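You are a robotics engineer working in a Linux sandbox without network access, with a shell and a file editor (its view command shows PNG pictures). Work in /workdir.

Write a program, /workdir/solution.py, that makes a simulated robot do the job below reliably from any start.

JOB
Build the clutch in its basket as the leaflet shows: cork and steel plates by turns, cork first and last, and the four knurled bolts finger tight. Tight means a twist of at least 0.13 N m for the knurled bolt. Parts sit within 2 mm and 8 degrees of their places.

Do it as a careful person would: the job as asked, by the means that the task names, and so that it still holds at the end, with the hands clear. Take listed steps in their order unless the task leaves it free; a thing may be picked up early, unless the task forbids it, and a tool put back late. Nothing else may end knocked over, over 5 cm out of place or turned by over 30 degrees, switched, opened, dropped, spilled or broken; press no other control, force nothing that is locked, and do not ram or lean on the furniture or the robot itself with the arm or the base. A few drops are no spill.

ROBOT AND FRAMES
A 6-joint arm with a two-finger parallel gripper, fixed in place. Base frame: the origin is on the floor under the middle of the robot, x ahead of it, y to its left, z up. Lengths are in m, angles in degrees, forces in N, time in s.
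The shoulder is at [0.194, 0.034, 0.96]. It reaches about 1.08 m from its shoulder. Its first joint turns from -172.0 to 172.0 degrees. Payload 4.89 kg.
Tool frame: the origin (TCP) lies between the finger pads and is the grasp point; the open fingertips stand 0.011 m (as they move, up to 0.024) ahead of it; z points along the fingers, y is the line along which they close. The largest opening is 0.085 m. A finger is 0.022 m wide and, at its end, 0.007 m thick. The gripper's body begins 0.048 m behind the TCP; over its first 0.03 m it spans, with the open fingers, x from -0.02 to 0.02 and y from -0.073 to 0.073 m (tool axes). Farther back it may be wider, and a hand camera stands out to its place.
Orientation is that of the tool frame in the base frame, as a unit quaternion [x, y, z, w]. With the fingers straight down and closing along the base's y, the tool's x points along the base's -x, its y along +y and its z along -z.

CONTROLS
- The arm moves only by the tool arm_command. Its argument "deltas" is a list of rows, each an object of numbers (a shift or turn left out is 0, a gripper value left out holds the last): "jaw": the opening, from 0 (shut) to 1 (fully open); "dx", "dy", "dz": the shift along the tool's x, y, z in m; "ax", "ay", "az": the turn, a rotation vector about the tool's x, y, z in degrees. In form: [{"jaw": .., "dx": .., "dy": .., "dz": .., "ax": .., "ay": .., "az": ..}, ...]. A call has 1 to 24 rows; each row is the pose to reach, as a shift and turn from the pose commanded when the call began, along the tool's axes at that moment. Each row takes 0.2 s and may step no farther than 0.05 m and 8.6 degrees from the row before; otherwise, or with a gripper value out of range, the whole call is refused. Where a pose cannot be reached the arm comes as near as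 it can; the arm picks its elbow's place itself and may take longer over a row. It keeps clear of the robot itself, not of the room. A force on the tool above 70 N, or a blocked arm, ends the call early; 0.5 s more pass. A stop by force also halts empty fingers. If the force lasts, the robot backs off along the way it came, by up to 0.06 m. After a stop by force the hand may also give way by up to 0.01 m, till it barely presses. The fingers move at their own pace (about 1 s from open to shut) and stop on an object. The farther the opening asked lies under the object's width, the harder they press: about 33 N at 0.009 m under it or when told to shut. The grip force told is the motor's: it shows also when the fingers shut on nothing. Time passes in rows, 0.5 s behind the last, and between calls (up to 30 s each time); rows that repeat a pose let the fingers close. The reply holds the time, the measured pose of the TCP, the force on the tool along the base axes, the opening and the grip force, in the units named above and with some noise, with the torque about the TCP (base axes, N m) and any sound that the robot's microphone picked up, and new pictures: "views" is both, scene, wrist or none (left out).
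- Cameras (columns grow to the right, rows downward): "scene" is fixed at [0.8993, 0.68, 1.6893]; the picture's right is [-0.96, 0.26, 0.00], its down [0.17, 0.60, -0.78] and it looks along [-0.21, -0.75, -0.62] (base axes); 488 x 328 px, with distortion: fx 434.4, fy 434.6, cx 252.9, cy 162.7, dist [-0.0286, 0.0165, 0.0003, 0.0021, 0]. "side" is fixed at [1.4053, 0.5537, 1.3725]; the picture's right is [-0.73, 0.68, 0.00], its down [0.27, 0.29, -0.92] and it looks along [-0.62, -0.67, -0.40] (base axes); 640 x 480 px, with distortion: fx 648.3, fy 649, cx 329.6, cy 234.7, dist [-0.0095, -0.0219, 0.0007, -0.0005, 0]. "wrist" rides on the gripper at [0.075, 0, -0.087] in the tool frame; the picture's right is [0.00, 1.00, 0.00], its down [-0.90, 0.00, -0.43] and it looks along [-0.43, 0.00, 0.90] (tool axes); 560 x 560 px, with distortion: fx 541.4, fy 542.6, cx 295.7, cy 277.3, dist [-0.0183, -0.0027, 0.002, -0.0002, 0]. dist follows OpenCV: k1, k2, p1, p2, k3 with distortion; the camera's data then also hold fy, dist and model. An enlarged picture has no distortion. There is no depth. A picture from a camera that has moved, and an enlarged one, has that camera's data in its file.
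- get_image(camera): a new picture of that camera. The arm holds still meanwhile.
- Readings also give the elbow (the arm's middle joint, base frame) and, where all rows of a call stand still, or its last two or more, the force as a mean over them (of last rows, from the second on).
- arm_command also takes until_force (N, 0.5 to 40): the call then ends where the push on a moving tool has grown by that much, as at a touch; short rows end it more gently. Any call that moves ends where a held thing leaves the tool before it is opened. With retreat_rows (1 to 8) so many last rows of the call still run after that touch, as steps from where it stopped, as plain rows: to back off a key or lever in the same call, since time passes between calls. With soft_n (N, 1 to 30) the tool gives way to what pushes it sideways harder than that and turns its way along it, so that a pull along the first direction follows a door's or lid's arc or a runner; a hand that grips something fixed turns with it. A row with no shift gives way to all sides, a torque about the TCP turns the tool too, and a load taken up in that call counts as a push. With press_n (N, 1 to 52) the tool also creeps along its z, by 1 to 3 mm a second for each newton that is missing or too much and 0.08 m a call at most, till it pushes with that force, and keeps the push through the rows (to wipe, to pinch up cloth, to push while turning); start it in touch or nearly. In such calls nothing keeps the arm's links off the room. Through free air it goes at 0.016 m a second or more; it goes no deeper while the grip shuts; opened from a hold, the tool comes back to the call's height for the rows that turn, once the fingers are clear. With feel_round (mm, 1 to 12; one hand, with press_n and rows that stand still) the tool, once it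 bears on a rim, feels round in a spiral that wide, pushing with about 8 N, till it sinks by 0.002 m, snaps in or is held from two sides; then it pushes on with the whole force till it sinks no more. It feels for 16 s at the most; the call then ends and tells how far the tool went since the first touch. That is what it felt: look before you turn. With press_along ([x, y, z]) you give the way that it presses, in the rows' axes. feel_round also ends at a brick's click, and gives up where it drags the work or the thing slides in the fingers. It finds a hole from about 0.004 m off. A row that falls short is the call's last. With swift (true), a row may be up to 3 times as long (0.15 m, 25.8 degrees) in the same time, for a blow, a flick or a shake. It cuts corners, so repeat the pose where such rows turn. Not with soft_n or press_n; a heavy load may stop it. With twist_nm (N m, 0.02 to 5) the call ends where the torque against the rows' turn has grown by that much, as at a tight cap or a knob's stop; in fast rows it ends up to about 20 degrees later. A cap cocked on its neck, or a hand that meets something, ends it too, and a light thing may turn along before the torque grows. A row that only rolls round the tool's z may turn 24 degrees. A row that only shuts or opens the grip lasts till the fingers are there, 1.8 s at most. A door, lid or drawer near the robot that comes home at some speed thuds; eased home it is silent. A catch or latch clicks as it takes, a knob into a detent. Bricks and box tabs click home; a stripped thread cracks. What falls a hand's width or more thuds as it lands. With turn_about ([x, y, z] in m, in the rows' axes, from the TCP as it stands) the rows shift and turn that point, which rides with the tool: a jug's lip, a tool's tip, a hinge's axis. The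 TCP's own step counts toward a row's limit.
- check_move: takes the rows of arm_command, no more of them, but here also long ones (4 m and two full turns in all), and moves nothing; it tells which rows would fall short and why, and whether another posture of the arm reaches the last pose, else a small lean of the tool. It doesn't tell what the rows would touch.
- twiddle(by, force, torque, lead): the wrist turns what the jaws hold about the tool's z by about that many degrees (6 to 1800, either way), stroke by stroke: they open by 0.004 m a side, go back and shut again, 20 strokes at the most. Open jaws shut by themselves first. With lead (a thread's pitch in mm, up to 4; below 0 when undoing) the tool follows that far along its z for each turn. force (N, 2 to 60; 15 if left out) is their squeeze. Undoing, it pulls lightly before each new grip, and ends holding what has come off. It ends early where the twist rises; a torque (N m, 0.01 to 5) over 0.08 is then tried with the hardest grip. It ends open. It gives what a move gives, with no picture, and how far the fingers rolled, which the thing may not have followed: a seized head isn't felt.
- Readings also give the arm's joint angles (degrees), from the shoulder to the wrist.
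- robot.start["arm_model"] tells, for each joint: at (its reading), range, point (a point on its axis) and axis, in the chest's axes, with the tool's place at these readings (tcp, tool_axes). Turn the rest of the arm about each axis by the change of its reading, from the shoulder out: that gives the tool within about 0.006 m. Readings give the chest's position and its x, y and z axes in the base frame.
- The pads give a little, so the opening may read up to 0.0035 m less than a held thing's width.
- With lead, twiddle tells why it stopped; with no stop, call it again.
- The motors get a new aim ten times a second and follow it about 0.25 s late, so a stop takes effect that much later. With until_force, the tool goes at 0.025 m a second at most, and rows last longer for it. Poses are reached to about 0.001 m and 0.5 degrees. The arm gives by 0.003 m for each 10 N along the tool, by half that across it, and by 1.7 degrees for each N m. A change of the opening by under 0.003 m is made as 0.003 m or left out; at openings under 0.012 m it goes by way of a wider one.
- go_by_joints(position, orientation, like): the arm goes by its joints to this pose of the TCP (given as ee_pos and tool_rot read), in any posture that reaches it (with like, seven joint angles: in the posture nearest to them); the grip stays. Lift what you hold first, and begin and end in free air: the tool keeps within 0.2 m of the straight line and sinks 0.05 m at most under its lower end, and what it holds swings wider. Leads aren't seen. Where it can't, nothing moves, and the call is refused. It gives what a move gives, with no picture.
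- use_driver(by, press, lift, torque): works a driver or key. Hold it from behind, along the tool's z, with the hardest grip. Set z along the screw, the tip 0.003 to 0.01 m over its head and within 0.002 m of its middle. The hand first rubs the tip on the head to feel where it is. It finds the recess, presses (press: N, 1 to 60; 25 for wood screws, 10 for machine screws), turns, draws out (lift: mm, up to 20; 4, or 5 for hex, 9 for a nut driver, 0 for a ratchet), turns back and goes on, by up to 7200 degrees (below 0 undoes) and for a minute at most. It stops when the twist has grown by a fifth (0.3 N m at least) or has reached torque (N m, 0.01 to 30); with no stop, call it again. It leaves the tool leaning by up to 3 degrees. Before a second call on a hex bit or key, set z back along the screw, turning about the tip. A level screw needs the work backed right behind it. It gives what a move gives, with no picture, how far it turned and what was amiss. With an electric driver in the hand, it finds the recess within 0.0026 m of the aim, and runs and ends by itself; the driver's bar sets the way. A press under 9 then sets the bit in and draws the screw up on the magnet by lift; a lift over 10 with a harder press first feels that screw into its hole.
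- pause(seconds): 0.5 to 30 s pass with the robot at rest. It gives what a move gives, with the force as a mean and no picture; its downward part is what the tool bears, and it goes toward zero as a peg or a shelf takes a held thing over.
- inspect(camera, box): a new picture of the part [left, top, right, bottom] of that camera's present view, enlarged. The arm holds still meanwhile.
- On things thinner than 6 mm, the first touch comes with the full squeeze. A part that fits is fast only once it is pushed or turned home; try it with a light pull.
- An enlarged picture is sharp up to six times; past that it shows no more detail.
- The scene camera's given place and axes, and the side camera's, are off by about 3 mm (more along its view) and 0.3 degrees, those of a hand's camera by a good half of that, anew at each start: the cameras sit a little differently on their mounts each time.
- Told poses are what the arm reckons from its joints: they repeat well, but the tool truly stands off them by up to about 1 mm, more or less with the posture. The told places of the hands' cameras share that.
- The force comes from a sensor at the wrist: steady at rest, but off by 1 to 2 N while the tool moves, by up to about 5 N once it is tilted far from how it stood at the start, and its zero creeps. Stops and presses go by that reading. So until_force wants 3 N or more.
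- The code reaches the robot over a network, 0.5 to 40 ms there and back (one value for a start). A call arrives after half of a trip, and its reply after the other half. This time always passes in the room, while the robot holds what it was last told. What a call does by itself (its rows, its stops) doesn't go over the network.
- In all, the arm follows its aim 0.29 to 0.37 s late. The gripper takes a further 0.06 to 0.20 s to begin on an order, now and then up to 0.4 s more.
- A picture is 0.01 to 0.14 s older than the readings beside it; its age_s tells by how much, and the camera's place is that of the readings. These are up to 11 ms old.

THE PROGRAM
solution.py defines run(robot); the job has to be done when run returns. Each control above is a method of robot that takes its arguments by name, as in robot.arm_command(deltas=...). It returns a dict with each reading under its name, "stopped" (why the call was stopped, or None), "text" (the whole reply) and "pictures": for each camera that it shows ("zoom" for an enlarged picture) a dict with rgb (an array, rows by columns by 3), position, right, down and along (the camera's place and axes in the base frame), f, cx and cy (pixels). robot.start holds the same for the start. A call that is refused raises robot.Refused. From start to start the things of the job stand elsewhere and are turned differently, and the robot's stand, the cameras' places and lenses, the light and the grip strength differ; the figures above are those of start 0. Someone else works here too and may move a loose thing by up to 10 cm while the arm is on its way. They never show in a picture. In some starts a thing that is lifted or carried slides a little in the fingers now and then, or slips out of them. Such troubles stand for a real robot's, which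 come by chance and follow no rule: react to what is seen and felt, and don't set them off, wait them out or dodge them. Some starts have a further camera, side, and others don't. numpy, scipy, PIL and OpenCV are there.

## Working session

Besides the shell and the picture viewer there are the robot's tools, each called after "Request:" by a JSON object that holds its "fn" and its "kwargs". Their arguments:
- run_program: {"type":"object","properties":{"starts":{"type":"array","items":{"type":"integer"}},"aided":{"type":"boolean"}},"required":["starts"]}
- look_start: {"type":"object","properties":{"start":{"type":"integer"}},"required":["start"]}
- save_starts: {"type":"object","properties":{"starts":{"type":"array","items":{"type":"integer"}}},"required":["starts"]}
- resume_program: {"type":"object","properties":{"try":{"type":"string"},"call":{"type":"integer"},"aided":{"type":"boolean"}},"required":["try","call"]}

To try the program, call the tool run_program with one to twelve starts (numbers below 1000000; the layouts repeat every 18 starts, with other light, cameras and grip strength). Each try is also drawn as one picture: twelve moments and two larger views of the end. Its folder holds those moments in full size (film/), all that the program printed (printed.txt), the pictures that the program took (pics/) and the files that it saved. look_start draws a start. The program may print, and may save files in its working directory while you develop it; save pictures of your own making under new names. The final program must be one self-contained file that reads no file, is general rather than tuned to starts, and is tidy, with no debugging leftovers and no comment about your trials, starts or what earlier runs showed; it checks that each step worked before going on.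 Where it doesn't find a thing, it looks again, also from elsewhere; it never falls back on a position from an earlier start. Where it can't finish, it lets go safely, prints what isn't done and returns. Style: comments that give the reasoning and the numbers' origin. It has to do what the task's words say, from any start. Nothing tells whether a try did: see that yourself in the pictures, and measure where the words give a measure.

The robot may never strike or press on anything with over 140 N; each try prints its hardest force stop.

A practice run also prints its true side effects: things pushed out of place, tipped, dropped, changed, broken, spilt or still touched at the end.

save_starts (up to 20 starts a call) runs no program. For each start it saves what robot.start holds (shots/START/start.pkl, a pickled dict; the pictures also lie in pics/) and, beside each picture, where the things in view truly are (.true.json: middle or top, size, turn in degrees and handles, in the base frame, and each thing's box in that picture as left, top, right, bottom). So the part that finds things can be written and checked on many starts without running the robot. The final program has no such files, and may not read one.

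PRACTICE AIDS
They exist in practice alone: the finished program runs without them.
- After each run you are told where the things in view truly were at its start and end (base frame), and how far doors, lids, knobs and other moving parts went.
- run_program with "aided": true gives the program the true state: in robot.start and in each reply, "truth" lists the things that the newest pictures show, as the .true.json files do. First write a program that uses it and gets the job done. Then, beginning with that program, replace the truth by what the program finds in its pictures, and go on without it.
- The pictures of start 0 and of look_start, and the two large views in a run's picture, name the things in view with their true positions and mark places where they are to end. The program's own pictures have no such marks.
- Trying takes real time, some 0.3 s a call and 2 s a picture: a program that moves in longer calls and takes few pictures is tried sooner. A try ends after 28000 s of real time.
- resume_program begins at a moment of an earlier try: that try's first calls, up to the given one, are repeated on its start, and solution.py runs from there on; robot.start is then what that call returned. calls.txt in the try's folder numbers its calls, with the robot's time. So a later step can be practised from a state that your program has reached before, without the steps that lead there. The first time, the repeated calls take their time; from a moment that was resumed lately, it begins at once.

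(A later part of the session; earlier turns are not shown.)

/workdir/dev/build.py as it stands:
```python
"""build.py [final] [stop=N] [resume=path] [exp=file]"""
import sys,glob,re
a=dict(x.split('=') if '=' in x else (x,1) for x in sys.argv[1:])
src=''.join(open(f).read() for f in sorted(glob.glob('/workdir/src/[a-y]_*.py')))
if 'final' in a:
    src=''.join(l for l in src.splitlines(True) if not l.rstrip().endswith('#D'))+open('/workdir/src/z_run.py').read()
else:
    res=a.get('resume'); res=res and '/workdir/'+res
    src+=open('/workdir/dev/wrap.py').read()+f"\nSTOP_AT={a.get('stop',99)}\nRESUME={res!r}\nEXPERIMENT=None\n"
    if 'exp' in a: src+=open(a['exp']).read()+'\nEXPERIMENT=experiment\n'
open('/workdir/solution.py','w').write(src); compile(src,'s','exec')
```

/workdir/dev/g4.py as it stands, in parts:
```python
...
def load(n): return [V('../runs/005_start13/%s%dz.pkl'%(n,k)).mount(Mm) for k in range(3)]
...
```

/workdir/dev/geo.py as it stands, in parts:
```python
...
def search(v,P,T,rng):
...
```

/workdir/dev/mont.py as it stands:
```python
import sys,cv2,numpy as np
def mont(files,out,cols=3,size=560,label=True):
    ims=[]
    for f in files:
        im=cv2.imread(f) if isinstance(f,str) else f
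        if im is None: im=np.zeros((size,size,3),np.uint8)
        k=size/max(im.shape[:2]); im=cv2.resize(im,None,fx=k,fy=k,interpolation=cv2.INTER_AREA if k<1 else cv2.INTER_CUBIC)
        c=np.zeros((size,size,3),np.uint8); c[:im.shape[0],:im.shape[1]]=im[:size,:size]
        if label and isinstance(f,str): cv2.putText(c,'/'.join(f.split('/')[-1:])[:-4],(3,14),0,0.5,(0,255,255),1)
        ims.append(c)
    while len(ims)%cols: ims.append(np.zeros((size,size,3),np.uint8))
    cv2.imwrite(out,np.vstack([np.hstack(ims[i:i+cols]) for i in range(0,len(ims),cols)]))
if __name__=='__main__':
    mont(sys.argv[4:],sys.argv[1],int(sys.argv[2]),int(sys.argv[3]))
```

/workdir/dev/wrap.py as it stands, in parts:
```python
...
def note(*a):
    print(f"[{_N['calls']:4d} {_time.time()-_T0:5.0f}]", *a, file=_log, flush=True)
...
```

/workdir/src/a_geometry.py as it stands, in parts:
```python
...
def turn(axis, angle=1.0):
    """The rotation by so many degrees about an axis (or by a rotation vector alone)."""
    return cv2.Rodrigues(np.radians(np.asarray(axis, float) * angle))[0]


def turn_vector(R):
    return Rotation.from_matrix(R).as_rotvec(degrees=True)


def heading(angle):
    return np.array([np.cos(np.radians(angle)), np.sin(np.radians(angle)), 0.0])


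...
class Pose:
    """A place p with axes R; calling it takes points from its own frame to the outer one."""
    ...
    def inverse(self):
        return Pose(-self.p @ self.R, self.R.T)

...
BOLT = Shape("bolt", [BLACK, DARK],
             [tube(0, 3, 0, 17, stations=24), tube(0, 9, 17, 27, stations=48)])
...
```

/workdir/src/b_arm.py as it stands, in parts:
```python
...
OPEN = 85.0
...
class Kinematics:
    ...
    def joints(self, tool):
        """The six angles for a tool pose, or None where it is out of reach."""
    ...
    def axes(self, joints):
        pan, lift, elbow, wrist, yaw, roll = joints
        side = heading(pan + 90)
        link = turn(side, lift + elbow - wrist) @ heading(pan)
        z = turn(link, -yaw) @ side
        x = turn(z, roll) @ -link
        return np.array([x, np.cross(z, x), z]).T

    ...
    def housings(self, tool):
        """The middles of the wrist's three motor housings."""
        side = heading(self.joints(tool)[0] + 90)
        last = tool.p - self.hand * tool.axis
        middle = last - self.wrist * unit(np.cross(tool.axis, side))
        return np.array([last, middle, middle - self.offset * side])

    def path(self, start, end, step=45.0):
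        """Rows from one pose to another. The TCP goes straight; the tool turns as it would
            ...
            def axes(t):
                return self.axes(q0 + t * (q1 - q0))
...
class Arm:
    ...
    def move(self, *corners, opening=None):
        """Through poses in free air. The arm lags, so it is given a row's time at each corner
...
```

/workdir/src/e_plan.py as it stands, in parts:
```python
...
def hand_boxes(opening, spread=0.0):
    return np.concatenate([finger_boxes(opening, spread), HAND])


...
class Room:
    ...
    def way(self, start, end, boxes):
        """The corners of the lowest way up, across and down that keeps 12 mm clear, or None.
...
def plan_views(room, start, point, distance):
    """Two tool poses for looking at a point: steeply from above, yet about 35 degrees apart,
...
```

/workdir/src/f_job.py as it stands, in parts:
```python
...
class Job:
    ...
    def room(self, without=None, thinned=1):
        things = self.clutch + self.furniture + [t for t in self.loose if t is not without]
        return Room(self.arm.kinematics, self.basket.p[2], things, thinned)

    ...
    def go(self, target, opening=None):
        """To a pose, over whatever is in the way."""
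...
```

```bash
cd /workdir && cat > dev/x_kin.py <<'E'
def experiment(job):
    arm=job.arm; k=arm.kinematics
    def fk(q):
        pan,lift,el,wr,yaw,roll=q; out,side=heading(pan),heading(pan+90); s,c=lambda a:np.sin(np.radians(a)),lambda a:np.cos(np.radians(a))
        link=turn(side,lift+el-wr)@out; R=k.axes(q)
        return Pose(k.base+k.upper_arm*(s(lift)*out+c(lift)*Z)+k.forearm*(s(lift+el)*out+c(lift+el)*Z)+k.offset*side+k.wrist*link+k.hand*R[:,2],R)
    q0=k.joints(arm.aim); note(q0,fk(q0).p-arm.aim.p,k.upper_arm,k.forearm,k.offset,k.wrist,k.hand,k.low,k.high)
    def check(qs):
        rows=[]
        for q in qs:
            st=arm.aim.inverse()@fk(np.array(q,float)); rows.append(dict(zip(("dx","dy","dz","ax","ay","az"),map(float,[*st.p/1000,*turn_vector(st.R)]))))
        try: return job.robot.check_move(deltas=rows)['text']
        except Exception as e: return str(e)
    for base in ([-109,25,110,90,90,135],[-109,25,110,90,69,135],[-109,25,110,90,120,135],[-109,25,110,90,90,0],[-109,25,110,90,69,-90],[-109,10,90,90,69,135],[-60,25,110,90,69,135]):
        for ws in (range(90,210,6),range(90,-30,-6)):
            qs=[q0+(np.array(base)-q0)*t for t in (.25,.5,.75)]+[base[:3]+[w]+base[4:] for w in ws]
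            t=check(qs); import re
            m=re.search(r'row (\d+)',t); note(base,qs[int(m.group(1))-1] if m else None,t[:200].replace('\n',' | '))
E
python3 dev/build.py resume=runs/016_start13/cp0397.pkl exp=dev/x_kin.py
```

```text
(no output)
```

Request:
{"fn": "resume_program", "kwargs": {"try": "016_start13", "call": 397}}

```text
start 13: the program ran to its end; ended at 594 s after 14 calls; force stops 0; side effects: none; picture: runs/018_start13/film.png
truly, at the start (base frame, m): thrust washer middle [0.659, -0.415, 0.759], turned -130.0 degrees; clutch hub middle [0.363, -0.348, 0.764], turned 75.0 degrees; pressure plate middle [0.297, -0.682, 0.759], turned -49.0 degrees; cork plate middle [0.589, -0.136, 0.759], turned -135.0 degrees; steel plate middle [0.232, -0.454, 0.759], turned -134.0 degrees; cork plate middle [0.483, -0.242, 0.759], turned -135.0 degrees; steel plate middle [0.128, -0.561, 0.759], turned -134.0 degrees; cork plate middle [0.691, -0.238, 0.759], turned -135.0 degrees; steel plate middle [0.336, -0.554, 0.759], turned -134.0 degrees; cork plate middle [0.585, -0.344, 0.759], turned -135.0 degrees; thrust button middle [0.343, -0.562, 0.758], turned 63.0 degrees; clutch spring middle [0.45, -0.158, 0.752], turned -178.0 degrees; clutch spring middle [0.736, -0.066, 0.76], turned -150.0 degrees; clutch spring middle [0.643, 0.045, 0.752], turned -41.0 degrees; clutch spring middle [0.698, -0.028, 0.748], turned 34.0 degrees; knurled bolt middle [0.008, -0.721, 0.749], turned -7.0 degrees
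truly, at the end (base frame, m): clutch hub middle [0.456, -0.456, 0.8], turned 45.0 degrees; pressure plate middle [0.456, -0.457, 0.806], turned -45.0 degrees; cork plate middle [0.456, -0.456, 0.796], turned -135.0 degrees; cork plate middle [0.456, -0.455, 0.786], turned -135.0 degrees; steel plate middle [0.456, -0.456, 0.789], turned -44.0 degrees; cork plate middle [0.456, -0.456, 0.781], turned -135.0 degrees; cork plate middle [0.457, -0.456, 0.791], turned -135.0 degrees; thrust button middle [0.457, -0.457, 0.813], turned 63.0 degrees; clutch spring middle [0.431, -0.456, 0.814], turned 152.0 degrees; clutch spring middle [0.482, -0.456, 0.814], turned 166.0 degrees; clutch spring middle [0.457, -0.483, 0.814], turned -98.0 degrees; clutch spring middle [0.456, -0.431, 0.814], turned 149.0 degrees; knurled bolt middle [0.008, -0.721, 0.749], turned -7.0 degrees; knurled bolt middle [0.047, -0.652, 0.765], turned -136.0 degrees; knurled bolt middle [0.082, -0.688, 0.765], turned -136.0 degrees; knurled bolt middle [0.124, -0.841, 0.749], turned -49.0 degrees
steps left 4 clock 593.3
```

```bash
cd /workdir && cat runs/018_start13/log.txt | cut -c14-330
```

```text
[-79.22692964   7.32493896 141.07422402 179.72275573  58.88182061 139.68461552] [-0. -0. -0.] 425.02739996539293 391.9626188568951 134.0335 99.99535 242.0448699999998 [-170.  -95.    2.  -66. -170. -175.] [170. 112. 164. 273. 170. 175.]
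[-109, 25, 110, 90, 90, 135] None every row is in reach
[-109, 25, 110, 90, 90, 135] [-109, 25, 110, -24, 90, 135] would fall short: row 23 (row 23: the arm would meet the robot's body; short by 0.023 m and 303.0 degrees; another posture of the arm reaches the last pose)
[-109, 25, 110, 90, 69, 135] None every row is in reach
[-109, 25, 110, 90, 69, 135] [-109, 25, 110, -24, 69, 135] would fall short: row 23 (row 23: the arm would meet the robot's body; short by 0.017 m and 240.0 degrees; another posture of the arm reaches the last pose)
[-109, 25, 110, 90, 120, 135] None every row is in reach
[-109, 25, 110, 90, 120, 135] [-109, 25, 110, -12, 120, 135] would fall short: row 21, 22, 23 (row 21: the arm would meet the robot's body; short by 0.026 m and 6.0 degrees; no clear posture reaches the last pose from here; it does with the tool turned by [6.0,
[-109, 25, 110, 90, 90, 0] None every row is in reach
[-109, 25, 110, 90, 90, 0] None every row is in reach
[-109, 25, 110, 90, 69, -90] [-109, 25, 110, 120, 69, -90] would fall short: row 9 (row 9: the arm would meet the robot's body; short by 0.026 m and 354.0 degrees; another posture of the arm reaches the last pose)
[-109, 25, 110, 90, 69, -90] None every row is in reach
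[-109, 10, 90, 90, 69, 135] None every row is in reach
[-109, 10, 90, 90, 69, 135] None every row is in reach
[-60, 25, 110, 90, 69, 135] None every row is in reach
[-60, 25, 110, 90, 69, 135] [-60, 25, 110, -18, 69, 135] would fall short: row 22, 23 (row 22: joint 4 at its end (1 is at the shoulder); short by 0.006 m and 94.0 degrees; another posture of the arm reaches the last pose)
```

```bash
cd /workdir && cat > dev/x_kin.py <<'E'
def experiment(job):
    arm=job.arm; k=arm.kinematics
    part=max([t for t in job.loose if t.shape is BOLT],key=lambda t:t.sure)
    a,b=plan_views(job.room(thinned=4),arm.aim,part.centre,235)
    job.go(a,OPEN); note(arm.reply['joint angles'])
    def check(ps):
        rows=[]
        for p in ps:
            st=arm.aim.inverse()@p; rows.append(dict(zip(("dx","dy","dz","ax","ay","az"),map(float,[*st.p/1000,*turn_vector(st.R)]))))
        try: return job.robot.check_move(deltas=rows)['text']
        except Exception as e: return str(e)
    c=job.room(thinned=4).way(arm.aim,b,hand_boxes(85)); note([x.p for x in c],arm.aim.p)
    ps=k.path(arm.aim,b)
    for p in ps: note(k.joints(p).round(1),p.p.round())
    note(check(ps)); note(check([b])); note(check(k.path(arm.aim,b,10)))
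    for d in (X,-X,Y,-Y,Z,-Z): note(d,check([p+15*d for p in ps]))
    for r in (-40,-20,20): note(r,check([p@Pose(0*Z,turn(Z,r)) for p in ps]))
    note(arm.move(b),arm.reply['text'])
E
python3 dev/build.py resume=runs/016_start13/cp0397.pkl exp=dev/x_kin.py
```

```text
(no output)
```

Request:
{"fn": "resume_program", "kwargs": {"try": "016_start13", "call": 397}}

```text
start 13: the program ran to its end; ended at 598 s after 14 calls; force stops 0; side effects: none; picture: runs/019_start13/film.png
truly, at the start (base frame, m): thrust washer middle [0.659, -0.415, 0.759], turned -130.0 degrees; clutch hub middle [0.363, -0.348, 0.764], turned 75.0 degrees; pressure plate middle [0.297, -0.682, 0.759], turned -49.0 degrees; cork plate middle [0.589, -0.136, 0.759], turned -135.0 degrees; steel plate middle [0.232, -0.454, 0.759], turned -134.0 degrees; cork plate middle [0.483, -0.242, 0.759], turned -135.0 degrees; steel plate middle [0.128, -0.561, 0.759], turned -134.0 degrees; cork plate middle [0.691, -0.238, 0.759], turned -135.0 degrees; steel plate middle [0.336, -0.554, 0.759], turned -134.0 degrees; cork plate middle [0.585, -0.344, 0.759], turned -135.0 degrees; thrust button middle [0.343, -0.562, 0.758], turned 63.0 degrees; clutch spring middle [0.45, -0.158, 0.752], turned -178.0 degrees; clutch spring middle [0.736, -0.066, 0.76], turned -150.0 degrees; clutch spring middle [0.643, 0.045, 0.752], turned -41.0 degrees; clutch spring middle [0.698, -0.028, 0.748], turned 34.0 degrees; knurled bolt middle [0.008, -0.721, 0.749], turned -7.0 degrees
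truly, at the end (base frame, m): clutch hub middle [0.456, -0.456, 0.8], turned 45.0 degrees; pressure plate middle [0.456, -0.457, 0.806], turned -45.0 degrees; cork plate middle [0.456, -0.456, 0.796], turned -135.0 degrees; cork plate middle [0.456, -0.455, 0.786], turned -135.0 degrees; steel plate middle [0.456, -0.456, 0.789], turned -44.0 degrees; cork plate middle [0.456, -0.456, 0.781], turned -135.0 degrees; cork plate middle [0.457, -0.456, 0.791], turned -135.0 degrees; thrust button middle [0.457, -0.457, 0.813], turned 63.0 degrees; clutch spring middle [0.431, -0.456, 0.814], turned 152.0 degrees; clutch spring middle [0.482, -0.456, 0.814], turned 166.0 degrees; clutch spring middle [0.457, -0.483, 0.814], turned -98.0 degrees; clutch spring middle [0.456, -0.431, 0.814], turned 149.0 degrees; knurled bolt middle [0.008, -0.721, 0.749], turned -7.0 degrees; knurled bolt middle [0.047, -0.652, 0.765], turned -136.0 degrees; knurled bolt middle [0.082, -0.688, 0.765], turned -136.0 degrees; knurled bolt middle [0.124, -0.841, 0.749], turned -49.0 degrees
steps left 4 clock 598.4
```

```bash
cd /workdir && cat runs/019_start13/log.txt | cut -c1-330
```

```text
[ 398     4] [-100.4, 31.3, 0.0, 89.4, 126.3, 85.5, 140.0]
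[ 398     4] [array([  49.16850187, -629.80713229,  874.21670255])] [  87.73474522 -696.60582523  892.24949717]
[ 398     4] [-103.4   28.4   97.1  135.3   79.5  138.5] [  80. -683.  889.]
[ 398     4] [-106.6   26.2  104.5  144.9   73.5  137. ] [  72. -670.  885.]
[ 398     4] [-109.8   25.   111.4  154.9   67.5  135.5] [  65. -657.  881.]
[ 398     4] [-113.1   24.9  117.6  165.4   61.4  133.9] [  57. -643.  878.]
[ 398     4] [-116.5   26.1  123.   176.3   55.3  132.1] [  49. -630.  874.]
[ 399     4] would fall short: row 4, 5 (row 4: the arm would meet the robot's body; short by 0.019 m and 9.0 degrees; no clear posture reaches the last pose from here; it does with the tool turned by [-26.0, -15.0, 0.0] degrees about the base axes)
[ 400     4] would fall short: row 1 (row 1: the arm would meet the robot's body; short by 0.034 m and 15.0 degrees; no clear posture reaches the last pose from here; it does with the tool turned by [-26.0, -15.0, 0.0] degrees about the base axes)
[ 401     5] would fall short: row 5, 6, 7, 8 (row 5: the arm would meet the robot's body; short by 0.005 m and 2.0 degrees; no clear posture reaches the last pose from here; it does with the tool turned by [-26.0, -15.0, 0.0] degrees about the base axes)
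[ 402     5] [1. 0. 0.] would fall short: row 4, 5 (row 4: the arm would meet the robot's body; short by 0.013 m and 6.0 degrees; no clear posture reaches the last pose from here; it does with the tool turned by [5.0, 12.0, -7.0] degrees about the base axes)
[ 403     5] [-1. -0. -0.] would fall short: row 3, 4, 5 (row 3: the arm would meet the robot's body; short by 0.009 m and 4.0 degrees; no clear posture reaches the last pose from here; it does with the tool turned by [-26.0, -15.0, 0.0] degrees about the base axes)
[ 404     5] [0. 1. 0.] would fall short: row 3, 4, 5 (row 3: the arm would meet the robot's body; short by 0.008 m and 4.0 degrees; no clear posture reaches the last pose from here; it does with the tool turned by [-26.0, -15.0, 0.0] degrees about the base axes)
[ 405     5] [-0. -1. -0.] would fall short: row 4, 5 (row 4: the arm would meet the robot's body; short by 0.014 m and 6.0 degrees; no clear posture reaches the last pose from here; it does with the tool turned by [-26.0, -15.0, 0.0] degrees about the base axes)
[ 406     5] [0. 0. 1.] would fall short: row 3, 4, 5 (row 3: the arm would meet the robot's body; short by 0.005 m and 2.0 degrees; no clear posture reaches the last pose from here; it does with the tool turned by [-26.0, 3.0, -14.0] degrees about the base axes)
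[ 407     6] [-0. -0. -1.] would fall short: row 4, 5 (row 4: the arm would meet the robot's body; short by 0.017 m and 8.0 degrees; no clear posture reaches the last pose from here; it does with the tool turned by [-26.0, -15.0, 0.0] degrees about the base axes)
[ 408     6] -40 would fall short: row 4, 5 (row 4: the arm would meet the robot's body; short by 0.019 m and 9.0 degrees; no clear posture reaches the last pose from here; it does with the tool turned by [-27.0, -13.0, -2.0] degrees about the base axes)
[ 409     6] -20 would fall short: row 4, 5 (row 4: the arm would meet the robot's body; short by 0.019 m and 9.0 degrees; no clear posture reaches the last pose from here; it does with the tool turned by [-28.0, -6.0, -9.0] degrees about the base axes)
[ 410     6] 20 would fall short: row 4, 5 (row 4: the arm would meet the robot's body; short by 0.019 m and 9.0 degrees; no clear posture reaches the last pose from here; it does with the tool turned by [-28.0, -8.0, -7.0] degrees about the base axes)
[ 411     8]   SHORT [ 16.43149813 -29.89286771   8.08329745] [-116.52190613   26.0687297   122.99201255  176.28167955   55.32974447  132.12186296] clock: 598.4
ee_pos: [0.0656, -0.6597, 0.8823]
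tool_rot: [0.835, -0.496, 0.212, 0.106]
contact_force: [0.1, -1.4, 1.9]
wrist_torque: [0.23, 0.05, 0.04]
gripper_width: 0.0851
grasp_force: 0.1
joint angles: [-109.1, 25.2, 0.0, 109.9, 152.9, 68.8, 135.6]
elbow: [0.0072, -0.1731, 1.3451]
out of reach, approached as far as the arm can: row 4 (row 4: the arm would meet the robot's body; short by 0.019 m and 9.0 degrees)
joints allow a turn about the tool's z of: [30.0, -310.0]
chest position: [-0.0002, -0.0, 0.9599]
chest axes: [[1.0, 0.0, 0.0], [0.0, 1.0, 0.0], [0.0, 0.0, 1.0]]
[ 411     8] False clock: 598.4
ee_pos: [0.0656, -0.6597, 0.8823]
tool_rot: [0.835, -0.496, 0.212, 0.106]
contact_force: [0.1, -1.4, 1.9]
wrist_torque: [0.23, 0.05, 0.04]
gripper_width: 0.0851
grasp_force: 0.1
joint angles: [-109.1, 25.2, 0.0, 109.9, 152.9, 68.8, 135.6]
elbow: [0.0072, -0.1731, 1.3451]
out of reach, approached as far as the arm can: row 4 (row 4: the arm would meet the robot's body; short by 0.019 m and 9.0 degrees)
joints allow a turn about the tool's z of: [30.0, -310.0]
chest position: [-0.0002, -0.0, 0.9599]
chest axes: [[1.0, 0.0, 0.0], [0.0, 1.0, 0.0], [0.0, 0.0, 1.0]]
```

```bash
cd /workdir && cat > dev/x_kin.py <<'E'
def experiment(job):
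    import re
    arm=job.arm; k=arm.kinematics
    def fk(q):
        pan,lift,el,wr,yaw,roll=q; out,side=heading(pan),heading(pan+90); s,c=lambda a:np.sin(np.radians(a)),lambda a:np.cos(np.radians(a))
        link=turn(side,lift+el-wr)@out; R=k.axes(q)
        return Pose(k.base+k.upper_arm*(s(lift)*out+c(lift)*Z)+k.forearm*(s(lift+el)*out+c(lift+el)*Z)+k.offset*side+k.wrist*link+k.hand*R[:,2],R)
    q0=k.joints(arm.aim)
    def check(qs):
        rows=[]
        for q in qs:
            st=arm.aim.inverse()@fk(np.array(q,float)); rows.append(dict(zip(("dx","dy","dz","ax","ay","az"),map(float,[*st.p/1000,*turn_vector(st.R)]))))
        try: return job.robot.check_move(deltas=rows)['text']
        except Exception as e: return str(e)
    for lift,el,wr,yaw in ((25,110,135,90),(25,110,135,60),(25,110,135,120),(25,110,170,90),(25,110,100,90),(0,140,140,90),(0,110,110,90),(50,70,120,90),(70,30,100,90),(-10,150,140,90),(10,130,140,90)):
        for ps in (np.arange(-82,-166,-4),np.arange(-60,150,10)):
            base=np.array([ps[0],lift,el,wr,yaw,140+ps[0]+79])
            qs=[q0+(base-q0)*t for t in (.33,.67)]+[[p,lift,el,wr,yaw,min(170,140+p+79)] for p in ps]
            t=check(qs)
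            m=re.search(r'row (\d+)',t); q=qs[int(m.group(1))-1] if m else None
            note((lift,el,wr,yaw),None if q is None else (np.round(q),fk(q).p.round(),k.housings(fk(q)).round().tolist()),re.sub(r'.*?\(row \d+: ','',t)[:70])
E
python3 dev/build.py resume=runs/016_start13/cp0397.pkl exp=dev/x_kin.py
```

```text
(no output)
```

Request:
{"fn": "resume_program", "kwargs": {"try": "016_start13", "call": 397}}

```text
start 13: the program ran to its end; ended at 594 s after 22 calls; force stops 0; side effects: none; picture: runs/020_start13/film.png
truly, at the start (base frame, m): thrust washer middle [0.659, -0.415, 0.759], turned -130.0 degrees; clutch hub middle [0.363, -0.348, 0.764], turned 75.0 degrees; pressure plate middle [0.297, -0.682, 0.759], turned -49.0 degrees; cork plate middle [0.589, -0.136, 0.759], turned -135.0 degrees; steel plate middle [0.232, -0.454, 0.759], turned -134.0 degrees; cork plate middle [0.483, -0.242, 0.759], turned -135.0 degrees; steel plate middle [0.128, -0.561, 0.759], turned -134.0 degrees; cork plate middle [0.691, -0.238, 0.759], turned -135.0 degrees; steel plate middle [0.336, -0.554, 0.759], turned -134.0 degrees; cork plate middle [0.585, -0.344, 0.759], turned -135.0 degrees; thrust button middle [0.343, -0.562, 0.758], turned 63.0 degrees; clutch spring middle [0.45, -0.158, 0.752], turned -178.0 degrees; clutch spring middle [0.736, -0.066, 0.76], turned -150.0 degrees; clutch spring middle [0.643, 0.045, 0.752], turned -41.0 degrees; clutch spring middle [0.698, -0.028, 0.748], turned 34.0 degrees; knurled bolt middle [0.008, -0.721, 0.749], turned -7.0 degrees
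truly, at the end (base frame, m): clutch hub middle [0.456, -0.456, 0.8], turned 45.0 degrees; pressure plate middle [0.456, -0.457, 0.806], turned -45.0 degrees; cork plate middle [0.456, -0.456, 0.796], turned -135.0 degrees; cork plate middle [0.456, -0.455, 0.786], turned -135.0 degrees; steel plate middle [0.456, -0.456, 0.789], turned -44.0 degrees; cork plate middle [0.456, -0.456, 0.781], turned -135.0 degrees; cork plate middle [0.457, -0.456, 0.791], turned -135.0 degrees; thrust button middle [0.457, -0.457, 0.813], turned 63.0 degrees; clutch spring middle [0.431, -0.456, 0.814], turned 152.0 degrees; clutch spring middle [0.482, -0.456, 0.814], turned 166.0 degrees; clutch spring middle [0.457, -0.483, 0.814], turned -98.0 degrees; clutch spring middle [0.456, -0.431, 0.814], turned 149.0 degrees; knurled bolt middle [0.008, -0.721, 0.749], turned -7.0 degrees; knurled bolt middle [0.047, -0.652, 0.765], turned -136.0 degrees; knurled bolt middle [0.082, -0.688, 0.765], turned -136.0 degrees; knurled bolt middle [0.124, -0.841, 0.749], turned -49.0 degrees
steps left 4 clock 593.3
```

```bash
cd /workdir && cat runs/020_start13/log.txt | cut -c13-330 | sed 's/array//g; s/\.0//g'
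```

```text
 (25, 110, 135, 90) (([-110,   25,  110,  135,   90,  109]), ([  -5., -569.,  826.]), [[-5, -569, 1068], [30, -475, 1068], [-96, -429, 1068]]) the arm would meet the robot's body; short by 01 m and 0 degrees; 
 (25, 110, 135, 90) (([130,  25, 110, 135,  90, 170]), ([-401.,  340.,  826.]), [[-401, 340, 1068], [-336, 264, 1068], [-234, 350, 1068]]) the arm would meet the robot's body; short by 047 m and 5 degrees;
 (25, 110, 135, 60) (([-110,   25,  110,  135,   60,  109]), ([ 109., -610.,  858.]), [[-5, -569, 1068], [30, -475, 1068], [-96, -429, 1068]]) the arm would meet the robot's body; short by 011 m and 1 degrees;
 (25, 110, 135, 60) (([130,  25, 110, 135,  60, 170]), ([-493.,  263.,  858.]), [[-401, 340, 1068], [-336, 264, 1068], [-234, 350, 1068]]) joint 6 at its end (1 is at the shoulder); short by 0.106 m and 346 
 (25, 110, 135, 120) (([-110,   25,  110,  135,  120,  109]), ([-118., -528.,  858.]), [[-5, -569, 1068], [30, -475, 1068], [-96, -429, 1068]]) the arm would meet the robot's body; short by 01 m and 1 degrees; 
 (25, 110, 135, 120) (([130,  25, 110, 135, 120, 170]), ([-308.,  418.,  858.]), [[-401, 340, 1068], [-336, 264, 1068], [-234, 350, 1068]]) the arm would meet the robot's body; short by 047 m and 5 degrees;
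 (25, 110, 170, 90) (([-110,   25,  110,  170,   90,  109]), ([ -46., -683.,  927.]), [[2, -552, 1125], [30, -475, 1068], [-96, -429, 1068]]) the arm would meet the robot's body; short by 012 m and 1 degrees;
 (25, 110, 170, 90) (([130,  25, 110, 170,  90, 170]), ([-478.,  433.,  927.]), [[-389, 327, 1125], [-336, 264, 1068], [-234, 350, 1068]]) the arm would meet the robot's body; short by 056 m and 4 degrees;
 (25, 110, 100, 90) (([-110,   25,  110,  100,   90,  109]), ([  49., -422.,  812.]), [[2, -552, 1011], [30, -475, 1068], [-96, -429, 1068]]) the arm would meet the robot's body; short by 007 m and 1 degrees;
 (25, 110, 100, 90) (([130,  25, 110, 100,  90, 170]), ([-300.,  220.,  812.]), [[-389, 327, 1011], [-336, 264, 1068], [-234, 350, 1068]]) the arm would meet the robot's body; short by 035 m and 5 degrees;
 (0, 140, 140, 90) (([-110,    0,  140,  140,   90,  109]), ([  65., -377.,  843.]), [[65, -377, 1085], [100, -283, 1085], [-26, -237, 1085]]) the arm would meet the robot's body; short by 027 m and 0 degrees;
 (0, 140, 140, 90) (([120,   0, 140, 140,  90, 170]), ([-232.,  238.,  843.]), [[-232, 238, 1085], [-182, 151, 1085], [-66, 218, 1085]]) the arm would meet the robot's body; short by 04 m and 6 degrees; 
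 (0, 110, 110, 90) (([-118,    0,  110,  110,   90,  101]), ([ -42., -476., 1009.]), [[-42, -476, 1251], [5, -388, 1251], [-113, -325, 1251]]) the arm would meet the robot's body; short by 028 m and 0 degrees;
 (0, 110, 110, 90) (([120,   0, 110, 110,  90, 170]), ([-290.,  339., 1009.]), [[-290, 339, 1251], [-240, 252, 1251], [-124, 319, 1251]]) the arm would meet the robot's body; short by 052 m and 6 degrees;
 (50, 70, 120, 90) (([-134,   50,   70,  120,   90,   85]), ([-375., -643.,  795.]), [[-375, -643, 1037], [-306, -571, 1037], [-402, -478, 1037]]) the arm would meet the robot's body; short by 036 m and 0 degrees;
 (50, 70, 120, 90) (([130,  50,  70, 120,  90, 170]), ([-535.,  500.,  795.]), [[-535, 500, 1037], [-470, 423, 1037], [-368, 509, 1037]]) the arm would meet the robot's body; short by 083 m and 7 degrees;
 (70, 30, 100, 90) (([-154,   70,   30,  100,   90,   65]), ([-677., -509.,  795.]), [[-677, -509, 1037], [-587, -465, 1037], [-646, -344, 1037]]) the arm would meet the robot's body; short by 064 m and 0 degrees;
 (70, 30, 100, 90) (([130,  70,  30, 100,  90, 170]), ([-612.,  592.,  795.]), [[-612, 592, 1037], [-548, 515, 1037], [-445, 602, 1037]]) the arm would meet the robot's body; short by 0.11 m and 7 degrees; 
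 (-10, 150, 140, 90) (([-114,  -10,  150,  140,   90,  105]), ([  69., -309.,  836.]), [[69, -309, 1078], [110, -217, 1078], [-13, -163, 1078]]) the arm would meet the robot's body; short by 02 m and 0 degrees; 
 (-10, 150, 140, 90) (([ 90, -10, 150, 140,  90, 170]), ([-74., 278., 836.]), [[-74, 278, 1078], [-74, 178, 1078], [60, 178, 1078]]) the arm would meet the robot's body; short by 013 m and 3 degrees;
 (10, 130, 140, 90) (([-118,   10,  130,  140,   90,  101]), ([ -22., -439.,  836.]), [[-22, -439, 1078], [25, -351, 1078], [-93, -288, 1078]]) the arm would meet the robot's body; short by 027 m and 0 degrees;
 (10, 130, 140, 90) (([130,  10, 130, 140,  90, 170]), ([-317.,  240.,  836.]), [[-317, 240, 1078], [-252, 163, 1078], [-150, 250, 1078]]) the arm would meet the robot's body; short by 045 m and 6 degrees;
```

```bash
cd /workdir && ls runs/017_start13/film shots/13/pics | tr '\n' ' '; python3 dev/mont.py pics/m1.png 2 760 $(ls runs/017_start13/film/*.png | tail -1) shots/13/pics/*scene.png start0/pics/000_side.png start0/pics/000_scene.png; python3 -c "
import pickle
for i in (0,13,4):
    s=pickle.load(open(f'/workdir/shots/{i}/start.pkl','rb')); print({k:v for k,v in s.items() if k not in('pictures','text','arm_model')})
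print(s['arm_model'])"
```

```text
runs/017_start13/film: 00_507s.png 01_507s.png 02_536s.png 03_536s.png 04_536s.png 05_565s.png 06_565s.png 07_597s.png 08_597s.png 09_597s.png 10_598s.png 11_598s.png  shots/13/pics: 000_scene.json 000_scene.png 000_scene.true.json 000_side.json 000_side.png 000_side.true.json 000_wrist.json 000_wrist.png 000_wrist.true.json {'stopped': None, 'clock': 0.0, 'ee_pos': [0.3007, -0.4032, 1.0817], 'tool_rot': [0.0, 1.0, 0.001, 0.0], 'contact_force': [0.0, 0.0, 0.0], 'wrist_torque': [0.0, 0.0, 0.0], 'gripper_width': 0.0853, 'grasp_force': 0.0, 'joint angles': [-75.8, -5.0, 0.0, 103.7, 98.6, 89.9, -75.8], 'elbow': [0.058, 0.038, 1.3829], 'chest position': [-0.0, -0.0002, 0.96], 'chest axes': [[1.0, 0.0, 0.0], [0.0, 1.0, 0.0], [0.0, 0.0, 1.0]]}
{'stopped': None, 'clock': 0.0, 'ee_pos': [0.48, -0.2041, 1.1066], 'tool_rot': [-0.001, 1.0, 0.0, -0.001], 'contact_force': [0.0, 0.0, 0.0], 'wrist_torque': [0.0, 0.0, 0.0], 'gripper_width': 0.0851, 'grasp_force': 0.1, 'joint angles': [-42.5, -5.7, 0.0, 100.7, 94.9, 90.1, -42.6], 'elbow': [0.0331, 0.034, 1.383], 'chest position': [-0.0002, -0.0, 0.9599], 'chest axes': [[1.0, 0.0002, 0.0], [-0.0002, 1.0, 0.0], [0.0, 0.0, 1.0]]}
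{'stopped': None, 'clock': 0.0, 'ee_pos': [0.5577, 0.0578, 1.0171], 'tool_rot': [0.0, 1.0, 0.0, 0.0], 'contact_force': [0.0, 0.0, 0.0], 'wrist_torque': [0.0, 0.0, 0.0], 'gripper_width': 0.0852, 'grasp_force': 0.0, 'joint angles': [-8.9, 1.5, 0.0, 107.2, 108.7, 90.0, -8.9], 'elbow': [0.0721, 0.005, 1.3849], 'chest position': [-0.0002, 0.0, 0.9601], 'chest axes': [[1.0, 0.0, 0.0], [0.0, 1.0, 0.0], [0.0, 0.0, 1.0]]}
{'at': [-8.88, 1.54, 0.0, 107.16, 108.69, 90.01, -8.88], 'range': [[-170.0, 170.0], [-95.0, 112.0], [0.0, 0.0], [2.0, 164.0], [-66.0, 273.0], [-170.0, 170.0], [-175.0, 175.0]], 'point': [[0.06, 0.0, 0.0], [0.0813, 0.1363, 0.0], [0.0813, 0.1363, 0.0], [0.0724, 0.0052, 0.4248], [0.4392, -0.0522, 0.2992], [0.4588, 0.0733, 0.2992], [0.5576, 0.0578, 0.1991]], 'axis': [[0.0, 0.0, 1.0], [0.1544, 0.988, 0.0], [0.0, 0.0, 0.0], [0.1544, 0.988, 0.0], [-0.1544, -0.988, 0.0], [-0.988, 0.1544, 0.0002], [-0.0002, -0.0001, -1.0]], 'slides': [False, False, False, False, False, False, False], 'tcp': [0.5576, 0.0578, 0.0571], 'tool_axes': [[-1.0, 0.0, 0.0002], [0.0, 1.0, -0.0001], [-0.0002, -0.0001, -1.0]]}
```

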